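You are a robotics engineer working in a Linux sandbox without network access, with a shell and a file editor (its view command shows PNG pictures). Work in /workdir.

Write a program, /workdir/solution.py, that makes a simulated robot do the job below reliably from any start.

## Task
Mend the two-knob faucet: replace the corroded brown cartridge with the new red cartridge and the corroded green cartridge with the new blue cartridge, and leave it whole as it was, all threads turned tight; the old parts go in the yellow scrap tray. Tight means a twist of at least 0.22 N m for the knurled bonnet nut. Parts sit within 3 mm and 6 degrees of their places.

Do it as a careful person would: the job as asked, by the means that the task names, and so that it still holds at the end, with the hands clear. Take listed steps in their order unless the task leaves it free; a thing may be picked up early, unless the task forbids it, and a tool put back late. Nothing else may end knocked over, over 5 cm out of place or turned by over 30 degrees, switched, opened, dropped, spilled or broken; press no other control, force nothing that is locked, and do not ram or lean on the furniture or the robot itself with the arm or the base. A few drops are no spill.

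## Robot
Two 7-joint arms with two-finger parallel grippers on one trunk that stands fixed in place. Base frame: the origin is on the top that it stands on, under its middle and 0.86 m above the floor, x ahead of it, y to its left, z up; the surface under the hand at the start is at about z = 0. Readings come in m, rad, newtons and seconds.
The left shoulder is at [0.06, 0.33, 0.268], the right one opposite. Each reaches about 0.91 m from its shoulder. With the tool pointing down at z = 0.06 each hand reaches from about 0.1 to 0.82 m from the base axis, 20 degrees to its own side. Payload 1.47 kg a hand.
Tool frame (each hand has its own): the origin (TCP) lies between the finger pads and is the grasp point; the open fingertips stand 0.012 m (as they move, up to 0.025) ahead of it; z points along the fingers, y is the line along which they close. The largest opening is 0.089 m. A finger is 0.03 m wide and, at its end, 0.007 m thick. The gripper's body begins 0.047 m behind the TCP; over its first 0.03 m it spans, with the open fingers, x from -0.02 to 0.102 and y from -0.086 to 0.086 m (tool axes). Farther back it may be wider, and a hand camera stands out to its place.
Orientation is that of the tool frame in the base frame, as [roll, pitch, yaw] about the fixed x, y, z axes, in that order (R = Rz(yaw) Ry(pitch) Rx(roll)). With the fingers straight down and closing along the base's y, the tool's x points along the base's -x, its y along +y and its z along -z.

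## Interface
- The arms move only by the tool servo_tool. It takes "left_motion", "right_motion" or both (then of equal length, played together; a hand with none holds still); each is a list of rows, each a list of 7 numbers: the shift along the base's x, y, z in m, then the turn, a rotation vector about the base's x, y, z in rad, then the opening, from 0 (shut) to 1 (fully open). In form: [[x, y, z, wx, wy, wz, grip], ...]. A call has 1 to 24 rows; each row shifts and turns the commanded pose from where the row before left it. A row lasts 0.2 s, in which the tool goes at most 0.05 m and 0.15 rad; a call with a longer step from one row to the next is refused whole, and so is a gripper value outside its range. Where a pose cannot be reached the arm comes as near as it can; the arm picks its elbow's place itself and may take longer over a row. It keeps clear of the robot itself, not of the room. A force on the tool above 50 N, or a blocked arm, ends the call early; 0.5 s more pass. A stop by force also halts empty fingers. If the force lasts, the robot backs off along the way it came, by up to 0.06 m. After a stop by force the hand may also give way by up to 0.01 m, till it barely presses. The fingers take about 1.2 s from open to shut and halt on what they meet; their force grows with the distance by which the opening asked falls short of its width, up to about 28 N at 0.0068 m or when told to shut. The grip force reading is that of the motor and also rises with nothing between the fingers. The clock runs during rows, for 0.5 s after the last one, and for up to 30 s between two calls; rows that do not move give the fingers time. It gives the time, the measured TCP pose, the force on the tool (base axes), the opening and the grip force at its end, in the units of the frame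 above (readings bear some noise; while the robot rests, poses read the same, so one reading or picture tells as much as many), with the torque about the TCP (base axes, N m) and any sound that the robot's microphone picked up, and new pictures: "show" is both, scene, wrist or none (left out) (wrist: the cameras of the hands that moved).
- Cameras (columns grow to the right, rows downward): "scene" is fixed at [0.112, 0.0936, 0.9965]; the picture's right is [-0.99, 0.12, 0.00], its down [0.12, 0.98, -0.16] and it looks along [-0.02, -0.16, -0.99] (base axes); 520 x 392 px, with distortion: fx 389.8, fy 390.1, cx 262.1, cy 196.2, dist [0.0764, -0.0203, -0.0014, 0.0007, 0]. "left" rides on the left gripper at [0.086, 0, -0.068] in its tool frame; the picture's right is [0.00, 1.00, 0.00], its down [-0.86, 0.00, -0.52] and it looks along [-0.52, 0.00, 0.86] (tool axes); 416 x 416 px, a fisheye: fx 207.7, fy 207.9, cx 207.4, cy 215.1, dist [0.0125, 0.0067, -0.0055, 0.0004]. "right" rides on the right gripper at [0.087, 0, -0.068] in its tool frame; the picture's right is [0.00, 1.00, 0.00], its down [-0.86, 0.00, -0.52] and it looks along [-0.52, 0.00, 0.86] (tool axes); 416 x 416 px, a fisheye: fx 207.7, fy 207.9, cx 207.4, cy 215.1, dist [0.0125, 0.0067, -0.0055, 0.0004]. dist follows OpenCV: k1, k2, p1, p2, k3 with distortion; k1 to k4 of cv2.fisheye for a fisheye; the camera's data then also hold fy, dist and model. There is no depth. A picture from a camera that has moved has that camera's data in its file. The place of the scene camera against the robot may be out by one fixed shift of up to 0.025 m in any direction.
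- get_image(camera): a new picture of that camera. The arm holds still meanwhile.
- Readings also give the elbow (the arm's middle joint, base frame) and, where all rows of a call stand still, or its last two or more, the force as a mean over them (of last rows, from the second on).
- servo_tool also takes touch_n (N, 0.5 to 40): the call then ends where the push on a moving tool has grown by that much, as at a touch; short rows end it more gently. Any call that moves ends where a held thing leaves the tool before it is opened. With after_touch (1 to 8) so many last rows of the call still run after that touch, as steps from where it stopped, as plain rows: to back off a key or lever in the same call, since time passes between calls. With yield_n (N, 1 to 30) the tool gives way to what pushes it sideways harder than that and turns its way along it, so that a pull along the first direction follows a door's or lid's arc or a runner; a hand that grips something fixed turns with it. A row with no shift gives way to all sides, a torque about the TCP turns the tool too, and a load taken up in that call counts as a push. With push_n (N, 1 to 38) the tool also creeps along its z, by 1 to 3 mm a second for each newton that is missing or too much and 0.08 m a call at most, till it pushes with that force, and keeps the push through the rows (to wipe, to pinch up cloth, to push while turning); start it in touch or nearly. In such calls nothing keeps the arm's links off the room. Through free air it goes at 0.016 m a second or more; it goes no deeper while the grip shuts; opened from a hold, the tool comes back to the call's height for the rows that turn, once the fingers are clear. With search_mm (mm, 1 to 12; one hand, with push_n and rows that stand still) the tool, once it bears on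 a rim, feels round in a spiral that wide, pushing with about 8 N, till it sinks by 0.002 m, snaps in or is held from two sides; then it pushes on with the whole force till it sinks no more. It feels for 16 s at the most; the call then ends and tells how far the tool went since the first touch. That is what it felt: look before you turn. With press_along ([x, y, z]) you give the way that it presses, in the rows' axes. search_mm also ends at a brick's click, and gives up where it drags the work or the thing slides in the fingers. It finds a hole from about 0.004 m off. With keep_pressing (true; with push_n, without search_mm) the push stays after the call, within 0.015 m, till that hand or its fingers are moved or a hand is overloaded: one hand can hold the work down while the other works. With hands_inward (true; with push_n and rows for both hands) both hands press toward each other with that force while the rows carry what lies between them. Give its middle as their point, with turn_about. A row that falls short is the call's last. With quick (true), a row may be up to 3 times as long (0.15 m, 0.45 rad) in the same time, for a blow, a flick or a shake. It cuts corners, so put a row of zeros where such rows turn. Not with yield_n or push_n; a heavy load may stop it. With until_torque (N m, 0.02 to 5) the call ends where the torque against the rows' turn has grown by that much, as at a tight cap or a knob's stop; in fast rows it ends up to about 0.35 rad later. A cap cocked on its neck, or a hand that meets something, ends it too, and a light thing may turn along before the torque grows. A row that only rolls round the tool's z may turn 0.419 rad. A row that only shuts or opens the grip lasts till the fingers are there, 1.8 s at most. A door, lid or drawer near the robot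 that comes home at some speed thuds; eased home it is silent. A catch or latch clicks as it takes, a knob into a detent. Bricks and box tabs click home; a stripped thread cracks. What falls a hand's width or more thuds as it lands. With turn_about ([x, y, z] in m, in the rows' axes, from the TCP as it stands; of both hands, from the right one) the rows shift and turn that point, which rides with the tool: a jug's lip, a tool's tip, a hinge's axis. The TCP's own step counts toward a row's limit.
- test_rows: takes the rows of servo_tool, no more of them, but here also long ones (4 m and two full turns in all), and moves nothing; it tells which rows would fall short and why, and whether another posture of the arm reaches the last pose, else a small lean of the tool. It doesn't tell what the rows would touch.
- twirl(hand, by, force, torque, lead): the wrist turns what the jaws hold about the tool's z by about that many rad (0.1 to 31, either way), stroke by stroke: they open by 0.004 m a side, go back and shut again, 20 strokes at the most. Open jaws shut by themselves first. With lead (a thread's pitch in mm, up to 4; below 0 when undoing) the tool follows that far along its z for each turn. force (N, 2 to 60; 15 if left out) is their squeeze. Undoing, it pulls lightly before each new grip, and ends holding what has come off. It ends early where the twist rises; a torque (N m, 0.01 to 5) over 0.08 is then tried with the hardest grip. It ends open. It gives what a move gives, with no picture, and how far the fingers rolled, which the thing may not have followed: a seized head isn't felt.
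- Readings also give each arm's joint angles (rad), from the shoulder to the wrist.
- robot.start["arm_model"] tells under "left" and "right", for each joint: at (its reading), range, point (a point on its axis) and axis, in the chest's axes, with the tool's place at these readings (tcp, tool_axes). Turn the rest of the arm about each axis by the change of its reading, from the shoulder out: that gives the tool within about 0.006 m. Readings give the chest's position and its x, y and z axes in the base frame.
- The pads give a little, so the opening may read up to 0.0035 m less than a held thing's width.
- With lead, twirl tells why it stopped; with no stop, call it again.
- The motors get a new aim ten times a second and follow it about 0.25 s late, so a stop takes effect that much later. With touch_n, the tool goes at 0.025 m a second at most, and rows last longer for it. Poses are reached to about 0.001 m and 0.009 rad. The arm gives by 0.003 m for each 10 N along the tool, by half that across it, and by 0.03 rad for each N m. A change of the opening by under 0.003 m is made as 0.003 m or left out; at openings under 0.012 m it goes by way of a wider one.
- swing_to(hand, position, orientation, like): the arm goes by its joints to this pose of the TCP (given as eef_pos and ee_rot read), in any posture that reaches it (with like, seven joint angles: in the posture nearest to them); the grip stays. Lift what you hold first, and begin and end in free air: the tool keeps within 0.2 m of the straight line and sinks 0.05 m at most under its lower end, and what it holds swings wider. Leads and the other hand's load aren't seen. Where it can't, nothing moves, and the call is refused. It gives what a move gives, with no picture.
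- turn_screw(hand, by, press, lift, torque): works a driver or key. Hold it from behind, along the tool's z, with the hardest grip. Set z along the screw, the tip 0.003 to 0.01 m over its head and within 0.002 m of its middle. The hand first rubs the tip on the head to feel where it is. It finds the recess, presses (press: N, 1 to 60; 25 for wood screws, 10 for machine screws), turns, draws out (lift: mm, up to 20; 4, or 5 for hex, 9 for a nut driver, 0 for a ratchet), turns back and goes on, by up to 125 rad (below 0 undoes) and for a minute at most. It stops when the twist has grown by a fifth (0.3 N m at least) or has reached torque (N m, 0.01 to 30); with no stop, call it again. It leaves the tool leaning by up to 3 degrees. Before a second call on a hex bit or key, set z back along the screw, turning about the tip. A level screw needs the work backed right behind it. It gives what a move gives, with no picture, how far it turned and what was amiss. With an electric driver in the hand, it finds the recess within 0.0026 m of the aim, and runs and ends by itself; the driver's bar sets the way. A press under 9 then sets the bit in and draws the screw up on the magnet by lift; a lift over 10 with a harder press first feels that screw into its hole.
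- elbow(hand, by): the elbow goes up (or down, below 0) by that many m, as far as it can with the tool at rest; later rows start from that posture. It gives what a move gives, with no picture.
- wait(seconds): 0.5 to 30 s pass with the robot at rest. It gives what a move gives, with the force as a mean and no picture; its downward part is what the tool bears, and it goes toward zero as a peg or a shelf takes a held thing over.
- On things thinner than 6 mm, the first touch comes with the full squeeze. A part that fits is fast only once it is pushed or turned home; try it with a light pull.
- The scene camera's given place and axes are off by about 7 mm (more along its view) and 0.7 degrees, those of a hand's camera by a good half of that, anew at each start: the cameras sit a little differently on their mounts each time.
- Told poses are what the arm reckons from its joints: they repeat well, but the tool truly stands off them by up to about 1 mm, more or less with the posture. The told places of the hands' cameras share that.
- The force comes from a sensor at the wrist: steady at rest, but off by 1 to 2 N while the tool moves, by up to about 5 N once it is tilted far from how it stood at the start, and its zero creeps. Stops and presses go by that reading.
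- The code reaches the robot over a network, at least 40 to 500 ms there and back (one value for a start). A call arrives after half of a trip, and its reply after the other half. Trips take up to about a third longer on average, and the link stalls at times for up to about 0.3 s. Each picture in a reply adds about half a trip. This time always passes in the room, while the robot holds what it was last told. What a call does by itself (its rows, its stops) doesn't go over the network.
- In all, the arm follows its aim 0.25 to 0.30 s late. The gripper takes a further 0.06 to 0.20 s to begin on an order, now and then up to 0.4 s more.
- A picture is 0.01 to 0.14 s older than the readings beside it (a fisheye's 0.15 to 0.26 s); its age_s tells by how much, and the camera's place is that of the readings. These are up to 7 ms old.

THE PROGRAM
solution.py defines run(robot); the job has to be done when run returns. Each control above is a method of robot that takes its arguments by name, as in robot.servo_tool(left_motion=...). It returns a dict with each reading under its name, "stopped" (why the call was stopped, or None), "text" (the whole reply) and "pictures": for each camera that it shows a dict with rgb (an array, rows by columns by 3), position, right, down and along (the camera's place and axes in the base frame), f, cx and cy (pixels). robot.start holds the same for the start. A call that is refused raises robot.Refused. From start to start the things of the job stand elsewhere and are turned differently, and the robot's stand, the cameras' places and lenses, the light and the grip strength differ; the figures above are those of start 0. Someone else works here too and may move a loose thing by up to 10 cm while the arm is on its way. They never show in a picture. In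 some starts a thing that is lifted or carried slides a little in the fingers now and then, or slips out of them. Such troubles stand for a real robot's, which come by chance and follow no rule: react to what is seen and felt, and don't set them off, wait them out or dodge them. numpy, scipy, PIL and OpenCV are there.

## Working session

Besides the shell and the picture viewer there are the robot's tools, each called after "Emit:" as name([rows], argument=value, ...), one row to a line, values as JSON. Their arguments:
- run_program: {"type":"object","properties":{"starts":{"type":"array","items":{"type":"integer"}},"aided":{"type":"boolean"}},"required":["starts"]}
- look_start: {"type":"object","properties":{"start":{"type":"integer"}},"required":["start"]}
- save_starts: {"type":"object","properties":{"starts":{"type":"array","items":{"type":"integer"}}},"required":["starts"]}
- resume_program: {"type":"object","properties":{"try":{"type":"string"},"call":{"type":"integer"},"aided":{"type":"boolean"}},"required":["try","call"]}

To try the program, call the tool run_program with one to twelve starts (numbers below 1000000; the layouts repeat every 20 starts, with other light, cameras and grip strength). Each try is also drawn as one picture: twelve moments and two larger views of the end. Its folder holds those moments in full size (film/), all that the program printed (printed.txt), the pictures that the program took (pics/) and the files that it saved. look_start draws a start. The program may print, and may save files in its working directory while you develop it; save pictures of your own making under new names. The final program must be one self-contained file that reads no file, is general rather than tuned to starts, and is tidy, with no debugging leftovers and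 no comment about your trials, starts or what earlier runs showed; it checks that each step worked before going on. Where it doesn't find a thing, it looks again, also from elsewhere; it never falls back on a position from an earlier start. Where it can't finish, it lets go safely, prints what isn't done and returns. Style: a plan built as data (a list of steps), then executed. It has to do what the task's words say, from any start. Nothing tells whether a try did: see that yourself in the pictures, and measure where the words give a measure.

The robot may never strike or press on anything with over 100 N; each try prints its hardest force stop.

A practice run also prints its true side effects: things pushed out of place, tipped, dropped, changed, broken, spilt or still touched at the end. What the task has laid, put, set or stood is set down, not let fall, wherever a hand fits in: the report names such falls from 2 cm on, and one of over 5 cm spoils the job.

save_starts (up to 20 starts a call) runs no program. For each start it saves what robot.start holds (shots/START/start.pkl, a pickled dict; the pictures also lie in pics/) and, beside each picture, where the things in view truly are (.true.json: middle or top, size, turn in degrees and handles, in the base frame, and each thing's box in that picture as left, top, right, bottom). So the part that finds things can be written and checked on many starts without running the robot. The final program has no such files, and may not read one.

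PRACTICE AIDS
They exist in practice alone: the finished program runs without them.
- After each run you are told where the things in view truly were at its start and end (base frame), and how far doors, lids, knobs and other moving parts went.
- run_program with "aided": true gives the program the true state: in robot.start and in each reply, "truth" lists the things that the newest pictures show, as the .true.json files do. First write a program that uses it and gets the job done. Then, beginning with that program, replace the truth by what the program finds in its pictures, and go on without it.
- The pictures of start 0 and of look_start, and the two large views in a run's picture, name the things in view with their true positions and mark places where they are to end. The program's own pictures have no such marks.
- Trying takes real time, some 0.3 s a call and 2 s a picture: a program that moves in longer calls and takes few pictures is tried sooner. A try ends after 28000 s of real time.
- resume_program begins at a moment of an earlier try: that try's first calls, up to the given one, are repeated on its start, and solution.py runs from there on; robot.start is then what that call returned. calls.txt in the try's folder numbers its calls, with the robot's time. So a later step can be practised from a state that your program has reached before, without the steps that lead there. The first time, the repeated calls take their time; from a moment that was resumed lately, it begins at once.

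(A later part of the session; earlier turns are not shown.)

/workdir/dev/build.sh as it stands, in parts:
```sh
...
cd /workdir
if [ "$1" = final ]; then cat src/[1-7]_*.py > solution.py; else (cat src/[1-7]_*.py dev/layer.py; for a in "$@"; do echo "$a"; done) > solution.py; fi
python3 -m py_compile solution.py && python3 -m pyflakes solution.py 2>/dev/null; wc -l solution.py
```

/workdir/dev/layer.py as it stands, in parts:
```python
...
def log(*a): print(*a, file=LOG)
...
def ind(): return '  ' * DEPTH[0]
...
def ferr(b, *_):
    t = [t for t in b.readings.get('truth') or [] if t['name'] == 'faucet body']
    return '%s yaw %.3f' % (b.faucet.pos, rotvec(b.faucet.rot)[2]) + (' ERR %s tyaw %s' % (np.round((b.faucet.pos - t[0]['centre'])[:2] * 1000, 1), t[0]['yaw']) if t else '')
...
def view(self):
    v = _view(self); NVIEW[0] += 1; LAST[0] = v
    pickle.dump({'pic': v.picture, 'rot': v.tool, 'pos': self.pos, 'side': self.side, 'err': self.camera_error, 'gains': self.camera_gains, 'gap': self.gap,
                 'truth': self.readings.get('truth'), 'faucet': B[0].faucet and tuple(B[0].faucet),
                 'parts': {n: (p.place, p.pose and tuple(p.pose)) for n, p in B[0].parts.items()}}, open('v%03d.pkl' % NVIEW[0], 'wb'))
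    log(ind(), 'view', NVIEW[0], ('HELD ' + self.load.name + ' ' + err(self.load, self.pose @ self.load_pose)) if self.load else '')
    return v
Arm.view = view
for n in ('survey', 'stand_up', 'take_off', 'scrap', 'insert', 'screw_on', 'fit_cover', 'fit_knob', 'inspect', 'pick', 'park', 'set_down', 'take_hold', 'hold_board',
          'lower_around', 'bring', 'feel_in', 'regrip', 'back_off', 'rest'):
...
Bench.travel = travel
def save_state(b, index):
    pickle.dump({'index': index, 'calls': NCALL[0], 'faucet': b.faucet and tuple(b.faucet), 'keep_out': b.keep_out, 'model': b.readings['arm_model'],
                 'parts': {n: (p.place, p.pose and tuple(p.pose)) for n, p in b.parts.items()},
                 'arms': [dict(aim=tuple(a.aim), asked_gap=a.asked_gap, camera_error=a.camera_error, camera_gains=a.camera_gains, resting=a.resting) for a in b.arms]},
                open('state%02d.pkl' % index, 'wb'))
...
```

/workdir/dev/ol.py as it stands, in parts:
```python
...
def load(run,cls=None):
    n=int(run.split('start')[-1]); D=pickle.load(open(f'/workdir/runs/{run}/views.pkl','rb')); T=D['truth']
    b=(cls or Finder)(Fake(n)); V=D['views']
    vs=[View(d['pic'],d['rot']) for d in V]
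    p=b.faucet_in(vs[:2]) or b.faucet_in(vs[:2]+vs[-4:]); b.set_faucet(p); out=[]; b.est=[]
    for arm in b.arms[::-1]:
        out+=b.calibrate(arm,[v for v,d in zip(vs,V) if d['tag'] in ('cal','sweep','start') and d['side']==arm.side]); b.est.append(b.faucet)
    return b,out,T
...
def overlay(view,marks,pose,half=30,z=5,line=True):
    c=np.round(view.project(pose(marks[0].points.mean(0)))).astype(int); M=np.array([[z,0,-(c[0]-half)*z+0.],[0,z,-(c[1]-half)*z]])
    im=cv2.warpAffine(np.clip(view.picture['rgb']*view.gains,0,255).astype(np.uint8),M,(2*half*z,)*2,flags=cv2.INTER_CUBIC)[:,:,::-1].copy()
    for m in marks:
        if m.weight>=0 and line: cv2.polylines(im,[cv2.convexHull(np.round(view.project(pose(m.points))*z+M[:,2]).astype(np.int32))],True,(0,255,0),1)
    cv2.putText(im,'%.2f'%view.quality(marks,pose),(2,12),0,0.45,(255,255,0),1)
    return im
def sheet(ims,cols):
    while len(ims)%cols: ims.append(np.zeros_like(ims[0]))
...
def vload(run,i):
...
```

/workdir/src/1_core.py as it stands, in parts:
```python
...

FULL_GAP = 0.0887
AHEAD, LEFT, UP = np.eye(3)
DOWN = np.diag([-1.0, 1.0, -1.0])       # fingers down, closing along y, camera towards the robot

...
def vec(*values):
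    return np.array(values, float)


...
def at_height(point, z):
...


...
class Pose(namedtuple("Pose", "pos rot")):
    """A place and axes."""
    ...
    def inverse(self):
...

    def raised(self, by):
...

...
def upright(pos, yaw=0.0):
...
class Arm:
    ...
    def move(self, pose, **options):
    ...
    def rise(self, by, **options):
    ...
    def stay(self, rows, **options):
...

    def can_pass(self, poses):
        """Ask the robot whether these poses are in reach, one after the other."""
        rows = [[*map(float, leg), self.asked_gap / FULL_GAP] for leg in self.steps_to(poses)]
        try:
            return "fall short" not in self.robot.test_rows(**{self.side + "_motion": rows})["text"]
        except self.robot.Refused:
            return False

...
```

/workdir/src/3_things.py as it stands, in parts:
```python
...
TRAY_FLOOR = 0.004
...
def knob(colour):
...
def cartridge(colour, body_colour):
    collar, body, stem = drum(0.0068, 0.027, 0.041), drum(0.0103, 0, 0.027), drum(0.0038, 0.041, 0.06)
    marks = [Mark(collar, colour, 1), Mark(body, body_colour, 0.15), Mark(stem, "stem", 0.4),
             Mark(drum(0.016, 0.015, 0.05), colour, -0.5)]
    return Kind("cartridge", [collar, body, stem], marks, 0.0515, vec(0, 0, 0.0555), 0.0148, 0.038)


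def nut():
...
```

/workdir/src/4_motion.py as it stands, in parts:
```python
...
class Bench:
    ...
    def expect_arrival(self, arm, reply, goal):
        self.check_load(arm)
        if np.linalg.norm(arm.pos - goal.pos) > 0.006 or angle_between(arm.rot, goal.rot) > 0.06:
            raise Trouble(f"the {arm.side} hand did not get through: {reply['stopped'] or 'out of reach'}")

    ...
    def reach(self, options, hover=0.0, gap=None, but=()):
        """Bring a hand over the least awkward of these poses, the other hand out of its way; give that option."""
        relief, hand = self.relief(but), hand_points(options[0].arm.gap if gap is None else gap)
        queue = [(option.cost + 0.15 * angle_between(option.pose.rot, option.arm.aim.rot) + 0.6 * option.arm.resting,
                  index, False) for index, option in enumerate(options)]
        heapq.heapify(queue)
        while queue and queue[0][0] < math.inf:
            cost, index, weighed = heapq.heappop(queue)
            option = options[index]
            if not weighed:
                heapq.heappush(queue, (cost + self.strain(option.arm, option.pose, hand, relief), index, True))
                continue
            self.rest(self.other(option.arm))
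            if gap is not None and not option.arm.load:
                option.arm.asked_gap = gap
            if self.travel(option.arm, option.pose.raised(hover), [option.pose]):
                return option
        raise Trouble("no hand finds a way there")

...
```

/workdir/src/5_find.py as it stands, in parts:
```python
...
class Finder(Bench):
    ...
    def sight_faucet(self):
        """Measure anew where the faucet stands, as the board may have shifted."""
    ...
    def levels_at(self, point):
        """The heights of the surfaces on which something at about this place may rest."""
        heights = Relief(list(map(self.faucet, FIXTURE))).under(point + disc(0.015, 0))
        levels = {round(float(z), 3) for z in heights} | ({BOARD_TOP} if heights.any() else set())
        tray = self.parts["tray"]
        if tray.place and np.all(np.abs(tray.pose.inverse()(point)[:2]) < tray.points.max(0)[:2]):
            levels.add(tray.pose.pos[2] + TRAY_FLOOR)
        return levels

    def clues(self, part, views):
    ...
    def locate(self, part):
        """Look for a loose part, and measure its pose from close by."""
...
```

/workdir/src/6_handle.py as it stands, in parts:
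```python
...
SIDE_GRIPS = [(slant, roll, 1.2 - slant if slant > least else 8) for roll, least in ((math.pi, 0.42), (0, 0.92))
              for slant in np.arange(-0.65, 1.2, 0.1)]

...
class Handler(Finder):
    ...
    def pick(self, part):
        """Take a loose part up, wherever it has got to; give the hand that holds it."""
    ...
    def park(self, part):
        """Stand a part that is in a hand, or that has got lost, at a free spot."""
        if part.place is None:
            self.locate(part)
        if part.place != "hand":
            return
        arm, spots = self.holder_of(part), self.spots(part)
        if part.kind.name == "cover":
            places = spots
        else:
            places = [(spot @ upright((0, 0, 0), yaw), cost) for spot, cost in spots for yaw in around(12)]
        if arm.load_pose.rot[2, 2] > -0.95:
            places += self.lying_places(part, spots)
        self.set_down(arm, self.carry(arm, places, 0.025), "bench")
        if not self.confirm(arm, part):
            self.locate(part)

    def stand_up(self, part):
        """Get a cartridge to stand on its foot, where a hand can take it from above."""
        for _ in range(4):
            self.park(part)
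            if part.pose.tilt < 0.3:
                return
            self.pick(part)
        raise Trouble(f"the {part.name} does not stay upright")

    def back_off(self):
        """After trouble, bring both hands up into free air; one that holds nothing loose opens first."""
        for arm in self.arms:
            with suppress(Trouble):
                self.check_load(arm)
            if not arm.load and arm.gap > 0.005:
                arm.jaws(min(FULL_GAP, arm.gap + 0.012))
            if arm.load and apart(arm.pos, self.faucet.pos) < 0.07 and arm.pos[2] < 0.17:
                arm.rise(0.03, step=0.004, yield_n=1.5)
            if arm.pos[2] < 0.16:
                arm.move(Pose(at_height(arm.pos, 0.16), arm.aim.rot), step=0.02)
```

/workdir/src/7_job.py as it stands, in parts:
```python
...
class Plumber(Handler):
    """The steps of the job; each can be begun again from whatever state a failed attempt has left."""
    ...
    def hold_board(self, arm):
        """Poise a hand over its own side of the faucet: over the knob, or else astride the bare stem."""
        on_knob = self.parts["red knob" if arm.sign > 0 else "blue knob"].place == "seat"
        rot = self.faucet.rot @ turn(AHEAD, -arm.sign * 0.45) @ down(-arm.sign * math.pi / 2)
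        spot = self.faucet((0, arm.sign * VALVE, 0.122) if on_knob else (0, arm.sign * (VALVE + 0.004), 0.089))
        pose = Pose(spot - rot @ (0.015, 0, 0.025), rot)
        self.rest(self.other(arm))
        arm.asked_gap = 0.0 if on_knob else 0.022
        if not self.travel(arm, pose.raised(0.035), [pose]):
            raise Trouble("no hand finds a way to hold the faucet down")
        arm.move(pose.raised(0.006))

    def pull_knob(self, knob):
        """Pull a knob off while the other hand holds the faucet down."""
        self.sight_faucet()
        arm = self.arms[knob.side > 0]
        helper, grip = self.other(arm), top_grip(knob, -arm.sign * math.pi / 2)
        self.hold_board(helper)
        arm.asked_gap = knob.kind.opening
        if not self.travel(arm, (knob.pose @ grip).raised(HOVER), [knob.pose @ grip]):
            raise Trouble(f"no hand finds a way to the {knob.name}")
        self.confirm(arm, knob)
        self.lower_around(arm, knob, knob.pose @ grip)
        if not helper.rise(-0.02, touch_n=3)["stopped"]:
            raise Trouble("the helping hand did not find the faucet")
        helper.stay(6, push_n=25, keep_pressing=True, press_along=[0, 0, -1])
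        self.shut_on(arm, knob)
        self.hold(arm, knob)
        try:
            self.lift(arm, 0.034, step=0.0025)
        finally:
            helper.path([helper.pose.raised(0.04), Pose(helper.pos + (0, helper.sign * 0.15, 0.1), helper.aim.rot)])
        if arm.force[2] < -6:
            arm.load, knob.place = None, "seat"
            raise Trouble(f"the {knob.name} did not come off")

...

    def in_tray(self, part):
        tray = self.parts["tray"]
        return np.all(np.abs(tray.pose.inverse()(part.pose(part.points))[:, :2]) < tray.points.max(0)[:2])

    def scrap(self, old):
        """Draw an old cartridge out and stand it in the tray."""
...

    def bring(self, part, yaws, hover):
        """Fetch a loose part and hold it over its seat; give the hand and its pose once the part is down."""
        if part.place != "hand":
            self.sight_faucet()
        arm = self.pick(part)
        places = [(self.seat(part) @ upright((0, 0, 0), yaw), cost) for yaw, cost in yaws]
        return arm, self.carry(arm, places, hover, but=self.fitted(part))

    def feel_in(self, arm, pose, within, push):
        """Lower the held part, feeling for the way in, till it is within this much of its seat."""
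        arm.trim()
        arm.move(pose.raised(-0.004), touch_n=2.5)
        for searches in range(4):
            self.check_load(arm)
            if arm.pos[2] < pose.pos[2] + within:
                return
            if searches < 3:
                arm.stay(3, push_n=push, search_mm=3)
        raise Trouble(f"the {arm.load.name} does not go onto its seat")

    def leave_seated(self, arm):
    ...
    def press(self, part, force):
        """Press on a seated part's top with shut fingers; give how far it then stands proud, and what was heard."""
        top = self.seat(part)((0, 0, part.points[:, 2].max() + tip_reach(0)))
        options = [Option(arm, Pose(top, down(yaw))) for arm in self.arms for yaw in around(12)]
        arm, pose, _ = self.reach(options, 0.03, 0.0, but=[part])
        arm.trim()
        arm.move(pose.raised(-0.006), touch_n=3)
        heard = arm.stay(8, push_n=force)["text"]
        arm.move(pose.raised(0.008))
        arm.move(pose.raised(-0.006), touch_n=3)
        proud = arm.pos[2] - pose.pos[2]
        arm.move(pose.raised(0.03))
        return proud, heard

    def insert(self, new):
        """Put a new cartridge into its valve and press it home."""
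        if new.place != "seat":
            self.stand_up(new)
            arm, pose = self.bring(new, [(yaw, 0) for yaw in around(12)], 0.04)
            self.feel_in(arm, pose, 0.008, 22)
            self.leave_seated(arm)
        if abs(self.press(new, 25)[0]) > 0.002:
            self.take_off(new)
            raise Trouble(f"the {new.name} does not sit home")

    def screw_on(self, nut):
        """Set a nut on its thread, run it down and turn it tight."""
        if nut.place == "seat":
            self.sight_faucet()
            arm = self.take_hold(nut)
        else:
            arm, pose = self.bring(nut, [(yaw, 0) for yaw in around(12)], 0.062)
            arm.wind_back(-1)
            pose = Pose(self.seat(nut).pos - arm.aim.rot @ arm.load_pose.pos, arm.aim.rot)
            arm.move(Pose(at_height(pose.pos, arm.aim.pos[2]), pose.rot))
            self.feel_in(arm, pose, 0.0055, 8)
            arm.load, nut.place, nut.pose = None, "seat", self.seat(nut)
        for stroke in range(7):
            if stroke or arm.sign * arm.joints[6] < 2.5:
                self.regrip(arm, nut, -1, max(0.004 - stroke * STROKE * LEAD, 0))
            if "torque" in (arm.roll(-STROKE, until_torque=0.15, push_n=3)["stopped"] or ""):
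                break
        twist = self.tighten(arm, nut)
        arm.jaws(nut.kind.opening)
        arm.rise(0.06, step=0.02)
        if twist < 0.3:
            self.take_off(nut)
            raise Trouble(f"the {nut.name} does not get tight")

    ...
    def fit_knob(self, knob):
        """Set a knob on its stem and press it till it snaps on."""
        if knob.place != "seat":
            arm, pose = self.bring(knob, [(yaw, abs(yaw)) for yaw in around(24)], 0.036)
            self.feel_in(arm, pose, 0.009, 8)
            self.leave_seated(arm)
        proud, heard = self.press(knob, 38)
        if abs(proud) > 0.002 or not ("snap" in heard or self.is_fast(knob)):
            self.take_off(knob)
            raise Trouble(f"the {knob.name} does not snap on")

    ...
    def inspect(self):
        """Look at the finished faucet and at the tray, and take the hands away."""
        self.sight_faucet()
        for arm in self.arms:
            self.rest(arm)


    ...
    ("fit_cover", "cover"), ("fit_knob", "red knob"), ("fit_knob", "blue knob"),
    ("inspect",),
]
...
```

Emit:
resume_program(try="021_start0", call=148, aided=true)

```text
start 0: the program ran to its end; ended at 235 s after 108 calls; force stops 0; side effects: none; picture: runs/023_start0/film.png
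truly, at the start (base frame, m): new red cartridge middle [0.096, -0.238, 0.01], turned -89.0 degrees; new blue cartridge middle [0.134, -0.143, 0.03], turned 150.0 degrees; chrome spout cover middle [0.251, 0.02, 0.096], turned -90.0 degrees; red faucet knob middle [0.285, 0.071, 0.106], turned -90.0 degrees; blue faucet knob middle [0.285, -0.031, 0.106], turned -90.0 degrees; scrap top [0.295, 0.228, 0.016], turned -90.0 degrees; yellow scrap tray middle [0.295, 0.228, 0.023], turned -90.0 degrees; shaker start key middle [0.41, 0.065, 0.035], slid to -0.0 (shut 0.0, open 0.003); shaker cradle middle [0.455, 0.048, 0.049], turned to -0.0 degrees (shut 0.0, open 8.0); faucet body middle [0.285, 0.02, 0.045], turned -90.0 degrees; brush washer key middle [0.41, -0.12, 0.038], slid to -0.0 (shut 0.0, open 0.003); battery charger middle [0.493, 0.2, 0.024], turned -90.0 degrees; rechargeable battery middle [0.486, 0.004, 0.058], turned 0.0 degrees; brush washer plug middle [0.676, 0.16, 0.192], turned -90.0 degrees; battery charger plug middle [0.676, 0.22, 0.192], turned -90.0 degrees; polish shaker middle [0.448, 0.04, 0.03], turned -90.0 degrees
truly, at the end (base frame, m): new red cartridge middle [0.096, -0.238, 0.01], turned -89.0 degrees; new blue cartridge middle [0.134, -0.143, 0.03], turned 150.0 degrees; chrome spout cover middle [0.251, 0.02, 0.096], turned -90.0 degrees; red faucet knob middle [0.285, 0.071, 0.106], turned -90.0 degrees; blue faucet knob middle [0.285, -0.031, 0.106], turned -90.0 degrees; scrap top [0.295, 0.228, 0.016], turned -90.0 degrees; brush washer key middle [0.41, -0.12, 0.038], slid to -0.0 (shut 0.0, open 0.003); brush washer middle [0.463, -0.14, 0.073], turned -90.0 degrees; faucet body middle [0.285, 0.02, 0.045], turned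 -90.0 degrees; faucet repair board middle [0.245, 0.02, 0.02], turned -90.0 degrees; nail lamp middle [0.433, 0.41, 0.042], turned -90.0 degrees; rechargeable battery middle [0.486, 0.004, 0.058], turned 0.0 degrees; gel nail swatch middle [0.222, 0.42, 0.004], turned 0.0 degrees; flosser switch middle [0.442, -0.435, 0.038], turned to -0.0 degrees (shut 0.0, open 50.0); toothbrush dock middle [0.54, -0.3, 0.021], turned -90.0 degrees; gel nail swatch middle [0.222, 0.36, 0.004], turned 0.0 degrees
truly, parts that move: shaker start key slides from 0 (shut) to 3 (open) mm: -0 at the start, -0 to -0 on the way, -0 at the end; shaker cradle turns from 0 (shut) to 8 (open) degrees: -0 at the start, -0 to -0 on the way, -0 at the end; brush washer key slides from 0 (shut) to 3 (open) mm: -0 at the start, -0 to -0 on the way, -0 at the end; flosser switch turns from 0 (shut) to 50 (open) degrees: -0 at the start, -0 to -0 on the way, -0 at the end; charger switch turns from 0 (shut) to 50 (open) degrees: -0 at the start, -0 to -0 on the way, -0 at the end
Not done: stand_up red cartridge; stand_up blue cartridge
```

```bash
cd /workdir; W=170 dev/L 023_start0 | head -70
```

```text
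 #150 r t201 3 [0.3308 -0.44 0.3017] j7 -1.82 F [0.3, -0.6, 0.3] Tz 0.0 g 0.0887 
 #152 l t205 14 [0.2957 -0.2018 0.2017] j7 -2.15 F [-0.8, -0.1, -0.1] Tz -0.02 g 0.0887 
 #153 l t207 1 [0.2954 -0.2018 0.2017] j7 -2.15 F [-0.8, -0.4, -0.2] Tz -0.02 g 0.0377 
l 0.038 -0.45 0.00 0.6 ['row 2, 3 (row 2: body; short by 0.01 m and 0', 'row 2, 3 (row 2: body; short by 0.01 m and 0']
l 0.038 -0.45 0.12 inf ['row 2, 3 (row 2: body; short by 0.007 m and ', 'row 2, 3 (row 2: body; short by 0.008 m and ']
l 0.038 -0.45 0.25 inf ['row 2, 3 (row 2: body; short by 0.005 m and ', 'row 2, 3 (row 2: body; short by 0.005 m and ']
l 0.038 -0.65 0.00 1.1 ['row 2, 3 (row 2: body; short by 0.006 m and ', 'row 2, 3 (row 2: body; short by 0.006 m and ']
l 0.038 -0.65 0.12 inf ['row 2, 3 (row 2: body; short by 0.003 m and ', 'row 2, 3 (row 2: body; short by 0.004 m and ']
l 0.038 -0.65 0.25 inf ['ok', 'ok']
l 0.038 -0.85 0.00 1.6 ['row 3 (row 3: body; short by 0.026 m and 0.0', 'row 3 (row 3: body; short by 0.017 m and 0.0']
l 0.038 -0.85 0.12 inf ['ok', 'ok']
l 0.038 -0.85 0.25 inf ['ok', 'ok']
l 0.038 -1.05 0.00 inf ['ok', 'ok']
l 0.038 -1.05 0.12 inf ['ok', 'ok']
l 0.038 -1.05 0.25 inf ['ok', 'ok']
 #154 l t212 1 [0.2954 -0.2018 0.2017] j7 -2.15 F [-0.8, -0.2, -0.2] Tz -0.02 g 0.0275 
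l 0.028 -0.45 0.00 1.1 ['row 3 (row 3: body; short by 0.041 m and 0.0', 'row 2, 3 (row 2: body; short by 0.006 m and ']
l 0.028 -0.45 0.12 inf ['row 3 (row 3: body; short by 0.017 m and 0.0', 'row 3 (row 3: body; short by 0.017 m and 0.0']
l 0.028 -0.45 0.25 inf ['ok', 'ok']
l 0.028 -0.65 0.00 1.1 ['ok', 'ok']
l 0.028 -0.65 0.12 inf ['ok', 'ok']
l 0.028 -0.65 0.25 inf ['ok', 'ok']
l 0.028 -0.85 0.00 1.6 ['ok', 'ok']
l 0.028 -0.85 0.12 inf ['ok', 'ok']
l 0.028 -0.85 0.25 inf ['ok', 'ok']
l 0.028 -1.05 0.00 inf ['ok', 'ok']
l 0.028 -1.05 0.12 inf ['ok', 'ok']
l 0.028 -1.05 0.25 inf ['ok', 'ok']
 #156 l t220 19 [0.3261 0.4374 0.3014] j7 -1.41 F [-0.5, -0.1, -0.3] Tz -0.02 g 0.0275 
 #158 r t224 13 [0.3005 -0.2004 0.2019] j7 -2.46 F [0.4, -0.4, 0.1] Tz 0.0 g 0.0887 
 #159 r t226 1 [0.3011 -0.2006 0.2014] j7 -2.46 F [0.5, -0.1, 0.2] Tz 0.0 g 0.0384 
r 0.038 -0.45 0.00 inf ['row 2, 3 (row 2: body; short by 0.004 m and ', 'row 2, 3 (row 2: body; short by 0.005 m and ']
r 0.038 -0.45 0.12 inf ['row 3 (row 3: body; short by 0.023 m and 0.0', 'row 3 (row 3: body; short by 0.015 m and 0.0']
r 0.038 -0.45 0.25 inf ['ok', 'ok']
r 0.038 -0.65 0.00 2.0 ['ok', 'ok']
r 0.038 -0.65 0.12 inf ['ok', 'ok']
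r 0.038 -0.65 0.25 inf ['ok', 'ok']
r 0.038 -0.85 0.00 inf ['ok', 'ok']
r 0.038 -0.85 0.12 inf ['ok', 'ok']
r 0.038 -0.85 0.25 inf ['ok', 'ok']
r 0.038 -1.05 0.00 inf ['ok', 'ok']
r 0.038 -1.05 0.12 inf ['ok', 'ok']
r 0.038 -1.05 0.25 inf ['ok', 'ok']
 #160 r t231 1 [0.3011 -0.2006 0.2014] j7 -2.46 F [0.3, -0.2, 0.1] Tz 0.0 g 0.0286 
r 0.028 -0.45 0.00 inf ['row 3 (row 3: body; short by 0.022 m and 0.0', 'row 2, 3 (row 2: body; short by 0.005 m and ']
r 0.028 -0.45 0.12 inf ['ok', 'ok']
r 0.028 -0.45 0.25 inf ['ok', 'ok']
r 0.028 -0.65 0.00 2.0 ['ok', 'ok']
r 0.028 -0.65 0.12 inf ['ok', 'ok']
r 0.028 -0.65 0.25 inf ['ok', 'ok']
r 0.028 -0.85 0.00 inf ['ok', 'ok']
r 0.028 -0.85 0.12 inf ['ok', 'ok']
r 0.028 -0.85 0.25 inf ['ok', 'ok']
r 0.028 -1.05 0.00 inf ['ok', 'ok']
r 0.028 -1.05 0.12 inf ['ok', 'ok']
r 0.028 -1.05 0.25 inf ['ok', 'ok']
END 19:52:13
```

```bash
cd /workdir; python3 - <<'E'
import pickle,cv2,numpy as np
ims=[]
for n in ['s003_up','s013_up','s018_up','s028_up','s029_over','s033_over','s067_over','s071_over']:
    d=pickle.load(open(f'runs/009_start11/{n}.pkl','rb'))
    if not ims: print(type(d), d.keys() if hasattr(d,'keys') else len(d))
    p=d.get('pic') or d.get('picture') or list(d['pictures'].values())[0]
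    ims.append(cv2.resize(p['rgb'][60:360,58:358,::-1],None,fx=1.3,fy=1.3))
cv2.imwrite('dev/m.png',np.vstack([np.hstack(ims[:4]),np.hstack(ims[4:])]))
E
```

```text
<class 'dict'> dict_keys(['pic', 'pos', 'rot', 'gap', 'side', 'truth'])
```

View /workdir/dev/m.png

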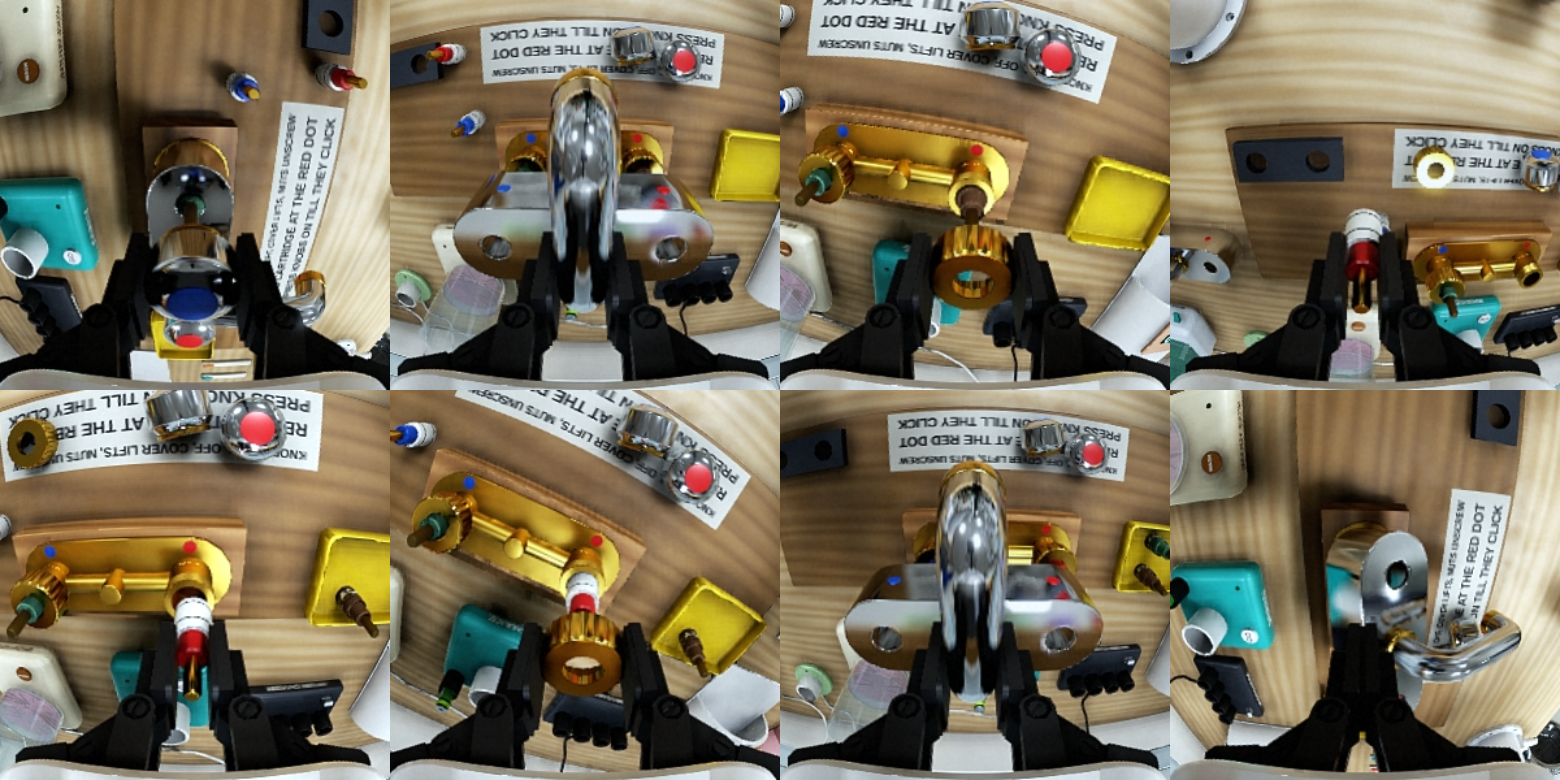

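```bash
cd /workdir; python3 - <<'E'
def sub(p,a,b):
    s=open(p).read(); assert s.count(a)==1,(p,a,s.count(a)); open(p,'w').write(s.replace(a,b))
sub('src/3_things.py','0.0148, 0.038)','0.0148, 0.031)')
sub('src/6_handle.py','np.arange(-0.65, 1.2, 0.1)','np.arange(-0.95, 1.2, 0.1)')
sub('src/4_motion.py','''            if gap is not None and not option.arm.load:
                option.arm.asked_gap = gap
''','''            if gap is not None and not option.arm.load:
                option.arm.prepare_jaws(gap)
''')
sub('src/4_motion.py','goal.pos) > 0.006 or','goal.pos) > 0.01 or')
sub('src/1_core.py','''    def can_pass(self''','''    def prepare_jaws(self, gap):
        """Narrow the opening at once, or widen it during the next move."""
        self.asked_gap = gap
        if gap < self.gap - 0.003:
            self.stay(1)

    def push(self, force):
        """Push straight down, giving way to the sides, and ease off again; give what the robot tells."""
        text = self.stay(12, push_n=force, yield_n=1.5)["text"]
        self.rise(max(0.0, self.force[2]) / STIFFNESS)
        self.aim = self.pose
        return text

    def can_pass(self''')
sub('src/1_core.py','''FULL_GAP = 0.0887
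''','''FULL_GAP = 0.0887
STIFFNESS = 2800        # N for each m that the arm gives along the tool
''')
sub('src/6_handle.py','''            if arm.pos[2] < 0.16:
                arm.move(Pose(at_height(arm.pos, 0.16), arm.aim.rot), step=0.02)''','''            if arm.pos[2] < 0.18:
                arm.move(Pose(at_height(arm.pos, 0.18), arm.aim.rot), step=0.02)''')
J='src/7_job.py'
sub(J,'''        arm.asked_gap = 0.0 if on_knob else 0.022
''','''        arm.prepare_jaws(0.0 if on_knob else 0.022)
''')
sub(J,'''        arm.asked_gap = knob.kind.opening
''','''        arm.prepare_jaws(knob.kind.opening)
''')
sub(J,'''        if part.place != "hand":
            self.sight_faucet()
        arm = self.pick(part)
        places''','''        self.park(part)
        self.sight_faucet()
        arm = self.pick(part)
        places''')
sub(J,'''        heard = arm.stay(8, push_n=force)["text"]
        arm.move(pose.raised(0.008))
        arm.move(pose.raised(-0.006), touch_n=3)
        proud = arm.pos[2] - pose.pos[2]
        arm.move(pose.raised(0.03))
''','''        heard = arm.push(force)
        proud = arm.pos[2] - pose.pos[2]
        arm.move(pose.raised(0.04))
''')
sub(J,'''            self.feel_in(arm, pose, 0.008, 22)
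            self.leave_seated(arm)
        if abs(self.press(new, 25)[0]) > 0.002:''','''            self.feel_in(arm, pose, 0.023, 8)
            arm.push(28)
            self.leave_seated(arm)
        if abs(self.press(new, 28)[0]) > 0.0025:''')
sub(J,'0.0055, 8)','0.006, 8)')
sub(J,'self.feel_in(arm, pose, 0.009, 8)','self.feel_in(arm, pose, 0.012, 8)')
s=open(J).read()
s=s.replace(', 8)\n            self.leave_seated',')\n            self.leave_seated')
for w in ('0.023','0.006','0.003','0.012'): s=s.replace('self.feel_in(arm, pose, %s, 8)'%w,'self.feel_in(arm, pose, %s)'%w)
s=s.replace('def feel_in(self, arm, pose, within, push)','def feel_in(self, arm, pose, within)').replace('push_n=push, search_mm=3','push_n=8, search_mm=3')
open(J,'w').write(s)
sub(J,'''    def in_tray(self, part):
        tray = self.parts["tray"]
        return np.all(np.abs(tray.pose.inverse()(part.pose(part.points))[:, :2]) < tray.points.max(0)[:2])

''','')
sub(J,'''    def bring(self''','''    def check_scrap(self, old):
        """See that an old cartridge is in the tray, and put it there if it is not."""
        if old.place != "hand":
            self.locate(self.parts["tray"])
            self.locate(old)
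            if self.in_tray(old.pose(old.points.mean(0))):
                old.place = "tray"
                return
        self.scrap(old)

    def bring(self''')
sub('src/5_find.py','''        tray = self.parts["tray"]
        if tray.place and np.all(np.abs(tray.pose.inverse()(point)[:2]) < tray.points.max(0)[:2]):
            levels.add(tray.pose.pos[2] + TRAY_FLOOR)
        return levels
''','''        return levels | ({self.parts["tray"].pose.pos[2] + TRAY_FLOOR} if self.in_tray(point) else set())

    def in_tray(self, point):
        tray = self.parts["tray"]
        return tray.place and np.all(np.abs(tray.pose.inverse()(point)[:2]) < tray.points.max(0)[:2])
''')
sub(J,'''    ("inspect",),''','''    ("check_scrap", "brown cartridge"), ("check_scrap", "green cartridge"), ("inspect",),''')
sub(J,'Look at the finished faucet and at the tray, and','Look at the finished faucet, and')
sub('dev/layer.py',"'inspect', 'pick'","'inspect', 'check_scrap', 'pick'")
sub('dev/layer.py',"def save_state(b, index):","""_feel = Plumber.feel_in
def feel_in(self, arm, pose, within):
    arm.view(); t = [t for t in self.readings.get('truth') or [] if t['name'] == 'faucet body']
    log(ind(), 'FAUCET', ferr(self)); return _feel(self, arm, pose, within)
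Plumber.feel_in = feel_in
def save_state(b, index):""")
E
grep -n "feel_in" src/7_job.py; dev/build.sh "UNTIL=14" "RESUME='/workdir/runs/021_start14/state08.pkl'"
```

```text
142:    def feel_in(self, arm, pose, within):
175:            self.feel_in(arm, pose, 0.023)
192:            self.feel_in(arm, pose, 0.006)
222:        self.feel_in(arm, pose, 0.003)
230:            self.feel_in(arm, pose, 0.012)
1531 solution.py
```

Emit:
resume_program(try="021_start14", call=331, aided=true)

```text
start 14: the program ran to its end; ended at 916 s after 308 calls; force stops 0; side effects: none; picture: runs/024_start14/film.png
truly, at the start (base frame, m): new red cartridge middle [0.341, -0.051, 0.042], turned 24.0 degrees; new blue cartridge middle [0.279, -0.176, 0.042], turned -36.0 degrees; chrome spout cover middle [0.251, -0.03, 0.096], turned -90.0 degrees; red faucet knob middle [0.285, 0.021, 0.106], turned -90.0 degrees; blue faucet knob middle [0.285, -0.081, 0.106], turned -90.0 degrees; scrap top [0.172, -0.018, 0.016], turned 9.0 degrees; toothbrush dock plug middle [0.676, -0.29, 0.192], turned -90.0 degrees; water flosser plug middle [0.676, -0.35, 0.192], turned -90.0 degrees; flosser wand middle [0.421, -0.54, 0.126], turned -90.0 degrees; brush washer middle [0.463, -0.19, 0.073], turned -90.0 degrees; brush washer key middle [0.41, -0.17, 0.038], slid to -0.0 (shut 0.0, open 0.003); toothbrush dock middle [0.54, -0.35, 0.021], turned -90.0 degrees; flosser switch middle [0.442, -0.485, 0.038], turned to -0.0 degrees (shut 0.0, open 50.0); toothbrush dock cord middle [0.647, -0.309, 0.06]; water flosser middle [0.501, -0.51, 0.088], turned -90.0 degrees; water flosser cord middle [0.635, -0.41, 0.048]
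truly, at the end (base frame, m): new red cartridge middle [0.286, 0.021, 0.082], turned 24.0 degrees; new blue cartridge middle [0.284, -0.081, 0.082], turned -37.0 degrees; chrome spout cover middle [0.243, -0.307, 0.052], turned -180.0 degrees; knurled bonnet nut middle [0.286, 0.021, 0.075], turned 21.0 degrees; knurled bonnet nut middle [0.285, -0.081, 0.075], turned -32.0 degrees; red faucet knob middle [0.302, -0.263, 0.028], turned -120.0 degrees; blue faucet knob middle [0.251, 0.137, 0.028], turned -150.0 degrees; corroded brown cartridge middle [0.196, -0.003, 0.046], turned -90.0 degrees; corroded green cartridge middle [0.148, -0.034, 0.046], turned -59.0 degrees; scrap top [0.173, -0.019, 0.016], turned 9.0 degrees; faucet body middle [0.286, -0.03, 0.045], turned -91.0 degrees; faucet repair board middle [0.246, -0.031, 0.02], turned -90.0 degrees; yellow scrap tray middle [0.173, -0.019, 0.023], turned 9.0 degrees; brush washer key middle [0.41, -0.17, 0.038], slid to -0.0 (shut 0.0, open 0.003); shaker start key middle [0.41, 0.015, 0.035], slid to -0.0 (shut 0.0, open 0.003); shaker cradle middle [0.455, -0.002, 0.049], turned to -0.0 degrees (shut 0.0, open 8.0)
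truly, parts that move: brush washer key slides from 0 (shut) to 3 (open) mm: -0 at the start, -0 to -0 on the way, -0 at the end; flosser switch turns from 0 (shut) to 50 (open) degrees: -0 at the start, -0 to -0 on the way, -0 at the end; shaker cradle turns from 0 (shut) to 8 (open) degrees: -0 at the start, -0 to -0 on the way, -0 at the end; shaker start key slides from 0 (shut) to 3 (open) mm: -0 at the start, -0 to -0 on the way, -0 at the end; nail lamp timer key slides from 0 (shut) to 3 (open) mm: -0 at the start, -0 to -0 on the way, -0 at the end; wax warmer lid turns from 0 (shut) to 105 (open) degrees: -0 at the start, -0 to -0 on the way, -0 at the end; wax warmer dial turns from 0 (shut) to 200 (open) degrees: 0 at the start, 0 to 0 on the way, 0 at the end; charger switch turns from 0 (shut) to 50 (open) degrees: -0 at the start, -0 to -0 on the way, -0 at the end
The faucet is mended.
```

```bash
cd /workdir; W=175 dev/L 024_start14 | grep -E "=====|feel_in|HELD|FAUCET|push_n|touch_n.: 2.5|< press|< tighten|TROUBLE|noway" | head -70; W=150 dev/L 024_start14 "> feel_in" | head -16
```

```text
===== ('insert', 'red cartridge') calls 331 t 473.4 real 20:04:59
   view 4 HELD red cartridge [0.285 0.021 0.122] tilt 0 ERR [-0.4 -0.2 0.3] tt 2 ty 23.0
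   FAUCET [0.2846 -0.0301 -0. ] yaw -0.000 ERR [-0.4 -0.1] ty -90.0
  > feel_in left 
     #356 l t500 1 {'touch_n': 2.5} [0.2847 0.021 0.1274] j7 -2.04 F [1.0, -1.4, -1.6] Tz 0.01 g 0.0148 TOUCH 
   #357 l t503 12 {'push_n': 28, 'yield_n': 1.5} [0.2858 0.0198 0.1082] j7 -2.10 F [0.6, 1.2, 20.1] Tz 0.01 g 0.0148 
     #366 l t516 12 {'push_n': 28, 'yield_n': 1.5} [0.2846 0.0197 0.1363] j7 -2.01 F [-1.4, 1.6, 28.9] Tz 0.02 g 0.0 
  < press (0.0007, False)
===== ('screw_on', 'red nut') calls 368 t 517.7 real 20:06:22
   view 12 HELD red nut [0.285 0.022 0.136] tilt 0 ERR [0. -3.4 0.2] tt 0 ty 27.0
   FAUCET [0.2846 -0.03 -0. ] yaw 0.004 ERR [-0.4 -0.] ty -90.0
  > feel_in left 
     #412 l t578 2 {'touch_n': 2.5} [0.2843 0.0214 0.1066] j7 2.67 F [-0.1, 0.5, -0.4] Tz 0.0 g 0.0359 TOUCH 
     #413 l t582 3 {'push_n': 8, 'search_mm': 3} [0.2848 0.0179 0.0984] j7 2.66 F [-0.3, 0.2, 0.5] Tz 0.0 g 0.0359 it sank and bears again, or is held from two sides ['the lef
     #414 l t595 3 {'push_n': 8, 'search_mm': 3} [0.2863 0.0177 0.0963] j7 2.65 F [-0.5, 0.6, 0.8] Tz 0.01 g 0.0355 it sank and bears again, or is held from two sides ['the le
   #415 l t600 13 {'until_torque': 0.15, 'push_n': 3} [0.2877 0.0188 0.0952] j7 -2.10 F [3.6, 0.2, -0.5] Tz -0.03 g 0.0355 
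   #422 l t614 13 {'until_torque': 0.15, 'push_n': 3} [0.2842 0.0209 0.0931] j7 -2.25 F [0.7, 0.7, 0.1] Tz -0.02 g 0.0374 
   #428 l t626 13 {'until_torque': 0.15, 'push_n': 3} [0.2846 0.0209 0.0918] j7 -2.47 F [0.2, 0.8, 2.9] Tz 0.03 g 0.0374 
   #434 l t636 13 {'until_torque': 0.15, 'push_n': 3} [0.2844 0.0207 0.0904] j7 -0.46 F [-0.2, 0.0, 0.3] Tz -0.3 g 0.0355 the torque grew by the amount asked 
  < tighten 0.5
===== ('take_off', 'blue nut') calls 445 t 649.2 real 20:11:07
       #500 l t740 1 {'touch_n': 2.5} [0.1906 -0.1197 0.0366] j7 -2.60 F [0.1, 0.7, 0.5] Tz 0.0 g 0.0355 TOUCH 
===== ('scrap', 'green cartridge') calls 504 t 743.8 real 20:14:22
     view 18 HELD green cartridge [0.146 -0.034 0.126] tilt 0 ERR [-0.6 -0.6 0.] tt 0 ty -59.0
     #528 l t770 1 {'touch_n': 2.5} [0.1476 -0.0345 0.071] j7 -1.26 F [1.0, 0.5, 1.0] Tz 0.0 g 0.0148 TOUCH 
===== ('insert', 'blue cartridge') calls 530 t 772.8 real 20:15:12
   view 22 HELD blue cartridge [0.284 -0.081 0.122] tilt 0 ERR [-1.4 -0. 0.1] tt 2 ty -36.0
   FAUCET [0.285 -0.0303 -0. ] yaw -0.014 ERR [0. -0.3] ty -91.0
  > feel_in left 
     #557 l t799 1 {'touch_n': 2.5} [0.2832 -0.0805 0.1285] j7 -2.29 F [0.1, 0.0, -4.1] Tz 0.0 g 0.0152 TOUCH 
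   #558 l t802 12 {'push_n': 28, 'yield_n': 1.5} [0.2835 -0.0818 0.1051] j7 -2.35 F [-0.2, 2.0, 24.7] Tz 0.01 g 0.0148 
     #568 l t816 12 {'push_n': 28, 'yield_n': 1.5} [0.2834 -0.0826 0.1362] j7 -2.28 F [-1.1, 2.2, 28.1] Tz -0.03 g 0.0 
  < press (0.0004, False)
===== ('screw_on', 'blue nut') calls 570 t 817.2 real 20:16:27
   view 26 HELD blue nut [0.284 -0.081 0.136] tilt 0 ERR [-0.8 0.4 -0.6] tt 0 ty -31.0
   FAUCET [0.2852 -0.0301 -0. ] yaw -0.014 ERR [0.2 -0.1] ty -91.0
  > feel_in left 
     #599 l t852 2 {'touch_n': 2.5} [0.2846 -0.0814 0.0981] j7 2.20 F [-0.2, 0.5, 1.0] Tz 0.01 g 0.0367 TOUCH 
   #605 l t863 13 {'until_torque': 0.15, 'push_n': 3} [0.2847 -0.0812 0.0938] j7 -2.00 F [-0.2, -3.0, 1.0] Tz 0.03 g 0.0374 
   #612 l t876 13 {'until_torque': 0.15, 'push_n': 3} [0.2853 -0.0817 0.0932] j7 -2.49 F [2.4, 1.3, 1.8] Tz -0.01 g 0.0359 
   #619 l t889 13 {'until_torque': 0.15, 'push_n': 3} [0.2842 -0.0812 0.0917] j7 -2.52 F [0.6, 1.9, 3.1] Tz 0.04 g 0.0371 
   #625 l t900 13 {'until_torque': 0.15, 'push_n': 3} [0.2856 -0.0813 0.0901] j7 -0.55 F [0.8, 0.5, 0.0] Tz -0.19 g 0.0374 the torque grew by the amount asked 
  < tighten 0.43
  > feel_in left 
     #354 l t497 1 [0.2846 0.0207 0.1465] j7 -2.02 F [0.1, 0.5, 0.0] Tz 0.0 g 0.0148 
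     #355 l t498 1 [0.2846 0.0207 0.1466] j7 -2.02 F [0.1, 0.4, 0.0] Tz 0.0 g 0.0148 
     #356 l t500 1 {'touch_n': 2.5} [0.2847 0.021 0.1274] j7 -2.04 F [1.0, -1.4, -1.6] Tz 0.01 g 0.0148 TOUCH 
   #357 l t503 12 {'push_n': 28, 'yield_n': 1.5} [0.2858 0.0198 0.1082] j7 -2.10 F [0.6, 1.2, 20.1] Tz 0.01 g 0.0148 
   #358 l t503 1 [0.2855 0.0202 0.1082] j7 -2.09 F [5.9, -6.2, 0.6] Tz 0.01 g 0.0148 
   #359 l t505 1 [0.2855 0.0202 0.1082] j7 -2.09 F [0.2, 0.3, -0.2] Tz 0.01 g 0.0308 
   #360 l t507 3 [0.2826 0.0244 0.1499] j7 -2.01 F [0.4, 0.4, -0.3] Tz 0.0 g 0.0308 
  > press red cartridge 
     #361 l t508 1 [0.2827 0.0244 0.1498] j7 -2.01 F [0.3, 0.5, -0.3] Tz 0.0 g 0.0 
     #363 l t510 3 [0.285 0.0204 0.1656] j7 -1.99 F [0.1, 0.7, 0.1] Tz -0.01 g 0.0 
     #364 l t511 1 [0.2842 0.0207 0.1657] j7 -1.99 F [0.1, -0.2, 0.2] Tz -0.01 g 0.0 
     #365 l t513 1 {'touch_n': 3} [0.2853 0.0206 0.1378] j7 -2.01 F [-0.1, 1.1, 1.3] Tz 0.0 g 0.0 TOUCH 
     #366 l t516 12 {'push_n': 28, 'yield_n': 1.5} [0.2846 0.0197 0.1363] j7 -2.01 F [-1.4, 1.6, 28.9] Tz 0.02 g 0.0 
     #367 l t517 1 [0.283 0.0225 0.1365] j7 -2.00 F [1.5, -2.3, 6.9] Tz -0.01 g 0.0 
     #368 l t518 1 [0.2835 0.025 0.171] j7 -1.98 F [0.1, 0.3, 0.0] Tz 0.0 g 0.0 
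```

```bash
cd /workdir; grep -h -B1 "< confirm" runs/02[14]_*/log.txt runs/019_*/log.txt | grep -v "^--" | paste - - | awk '{$1=$1};1' | cut -c1-200 | head -0; for r in 021_start6 021_start7 021_start14 024_start14; do grep -A2 "> confirm" runs/$r/log.txt | grep -v "^--" | paste - - - | grep -E "nut|knob|cover" | sed -e 's/cpu[0-9]*//; s/HELD.*<//; s/tilt 0//; s/ttilt.*//; s/> confirm//; s/< confirm//' | awk -v r=$r '{$1=$1; print r, $0}' | cut -c1-130; done
```

```text
021_start6 right blue knob view 34 (True, 'q 0.78', '[ 0.335 -0.08 0.106] ERR [-0.2 1.5 0. ]
021_start6 right blue knob view 35 (True, 'q 0.62', '[0.235 0.092 0.028] ERR [1.7 5. 0. ]
021_start6 left red knob view 38 (True, 'q 0.74', '[0.337 0.02 0.106] ERR [ 2.5 -1.1 0. ]
021_start6 left red knob view 39 (True, 'q 0.75', '[ 0.23 -0.11 0.028] ERR [-0.7 -1.4 0. ]
021_start6 left cover view 40 (True, 'q 0.33', '[ 0.104 -0.1 0.052] ERR [ 2.3 -0.1 -0. ]
021_start6 left red nut view 43 (True, 'q 0.62', '[ 0.361 -0.173 0.021] ERR [ 1.3 -4. -0.5]
021_start6 left red nut view 58 (True, 'q 0.24', '[ 0.364 -0.163 0.021] ERR [ 4. 2.2 -0.5]
021_start6 left blue nut view 61 (True, 'q 0.35', '[ 0.304 -0.179 0.021] ERR [ 4.1 -3. -0.5]
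021_start6 left blue nut view 70 (True, 'q 0.30', '[ 0.304 -0.177 0.021] ERR [ 3.7 -0.9 -0.5]
021_start6 left cover view 73 (True, 'q 0.36', '[ 0.104 -0.1 0.052] ERR [ 2.1 0. -0. ]
021_start6 left red knob view 76 (True, 'q 0.74', '[ 0.23 -0.108 0.028] ERR [-0.7 -0.9 0. ]
021_start6 right blue knob view 79 (True, 'q 0.54', '[0.234 0.091 0.028] ERR [2.4 0.7 0. ]
021_start7 right blue knob view 50 (True, 'q 0.78', '[ 0.285 -0.13 0.106] ERR [-0. 1.4 0. ]
021_start7 right blue knob view 51 (True, 'q 0.75', '[ 0.308 -0.311 0.028] ERR [-0.9 0.6 0. ]
021_start7 left red knob view 54 (True, 'q 0.73', '[ 0.287 -0.03 0.106] ERR [2.4 0.4 0. ]
021_start7 left red knob view 55 (True, 'q 0.81', '[ 0.182 -0.16 0.028] ERR [1.8 0.9 0. ]
021_start7 left cover view 56 (True, 'q 0.69', '[ 0.074 -0.131 0.052] ERR [ 3.4 0.5 -0. ]
021_start7 left red nut view 59 (True, 'q 0.57', '[ 0.204 -0.023 0.021] ERR [ 0.8 -1.6 -0.5]
021_start7 right red nut view 86 (True, 'q 0.41', '[ 0.202 -0.02 0.021] ERR [ 0.4 1.1 -0.5]
021_start7 right blue nut view 89 (True, 'q 0.30', '[0.181 0.053 0.021] ERR [ 0.5 1.6 -0.5]
021_start7 right blue nut view 98 (True, 'q 0.59', '[0.181 0.049 0.021] ERR [ 0.5 -0.7 -0.5]
021_start7 left cover view 101 (True, 'q 0.71', '[ 0.075 -0.131 0.052] ERR [ 4. -0.1 -0. ]
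021_start7 left red knob view 104 (True, 'q 0.76', '[ 0.182 -0.163 0.028] ERR [1.7 0.4 0. ]
021_start7 left blue knob view 107 (True, 'q 0.74', '[ 0.311 -0.313 0.028] ERR [1.9 0.3 0. ]
021_start14 right blue knob view 35 (True, 'q 0.78', '[ 0.285 -0.081 0.106] ERR [ 0.3 0.2 -0. ]
021_start14 right blue knob view 36 (True, 'q 0.76', '[0.252 0.139 0.028] ERR [2.2 2.3 0. ]
021_start14 left red knob view 39 (True, 'q 0.74', '[0.284 0.021 0.106] ERR [-1.8 1.2 -0. ]
021_start14 left red knob view 40 (True, 'q 0.77', '[ 0.301 -0.262 0.028] ERR [-1.2 0.3 0. ]
021_start14 left cover view 41 (True, 'q 0.20', '[ 0.241 -0.306 0.052] ERR [-2. 0.7 0. ]
021_start14 left red nut view 44 (True, 'q 0.49', '[0.314 0.113 0.021] ERR [-2.3 2. -0.5]
024_start14 left red nut view 7 (False, 'q -0.43', '[0.314 0.113 0.021] ERR [-2.3 2. -0.5]
024_start14 left red nut view 11 (True, 'q 0.52', '[0.313 0.114 0.02 ] ERR [-2.8 2.6 -0.5]
024_start14 left blue nut view 15 (True, 'q 0.76', '[ 0.19 -0.12 0.021] ERR [-0.7 0.1 -0.5]
024_start14 left blue nut view 25 (True, 'q 0.68', '[ 0.19 -0.12 0.021] ERR [-0.9 0.2 -0.5]
```

```bash
cd /workdir; cat > dev/t2.py <<'E'
exec(open('/workdir/dev/ol.py').read())
L=[('021_start6',43),('021_start6',58),('021_start6',61),('021_start6',70),('021_start7',59),('021_start7',86),('021_start7',89),('021_start7',98),('021_start14',44),('024_start14',7),('024_start14',11),('024_start14',25)]
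ims=[]
for r,i in L:
    v=vload(r,i); ts=[t for t in v.d['truth'] if 'nut' in t['name'] and t['centre'][2]<0.04]
    t=ts[0]; pose=upright(vec(*t['centre'])-(0,0,0.0085))
    ims.append(overlay(v,nut().marks,pose,half=45,z=4))
sheet(ims,4)
E
python3 dev/t2.py
```

```text
(no output)
```

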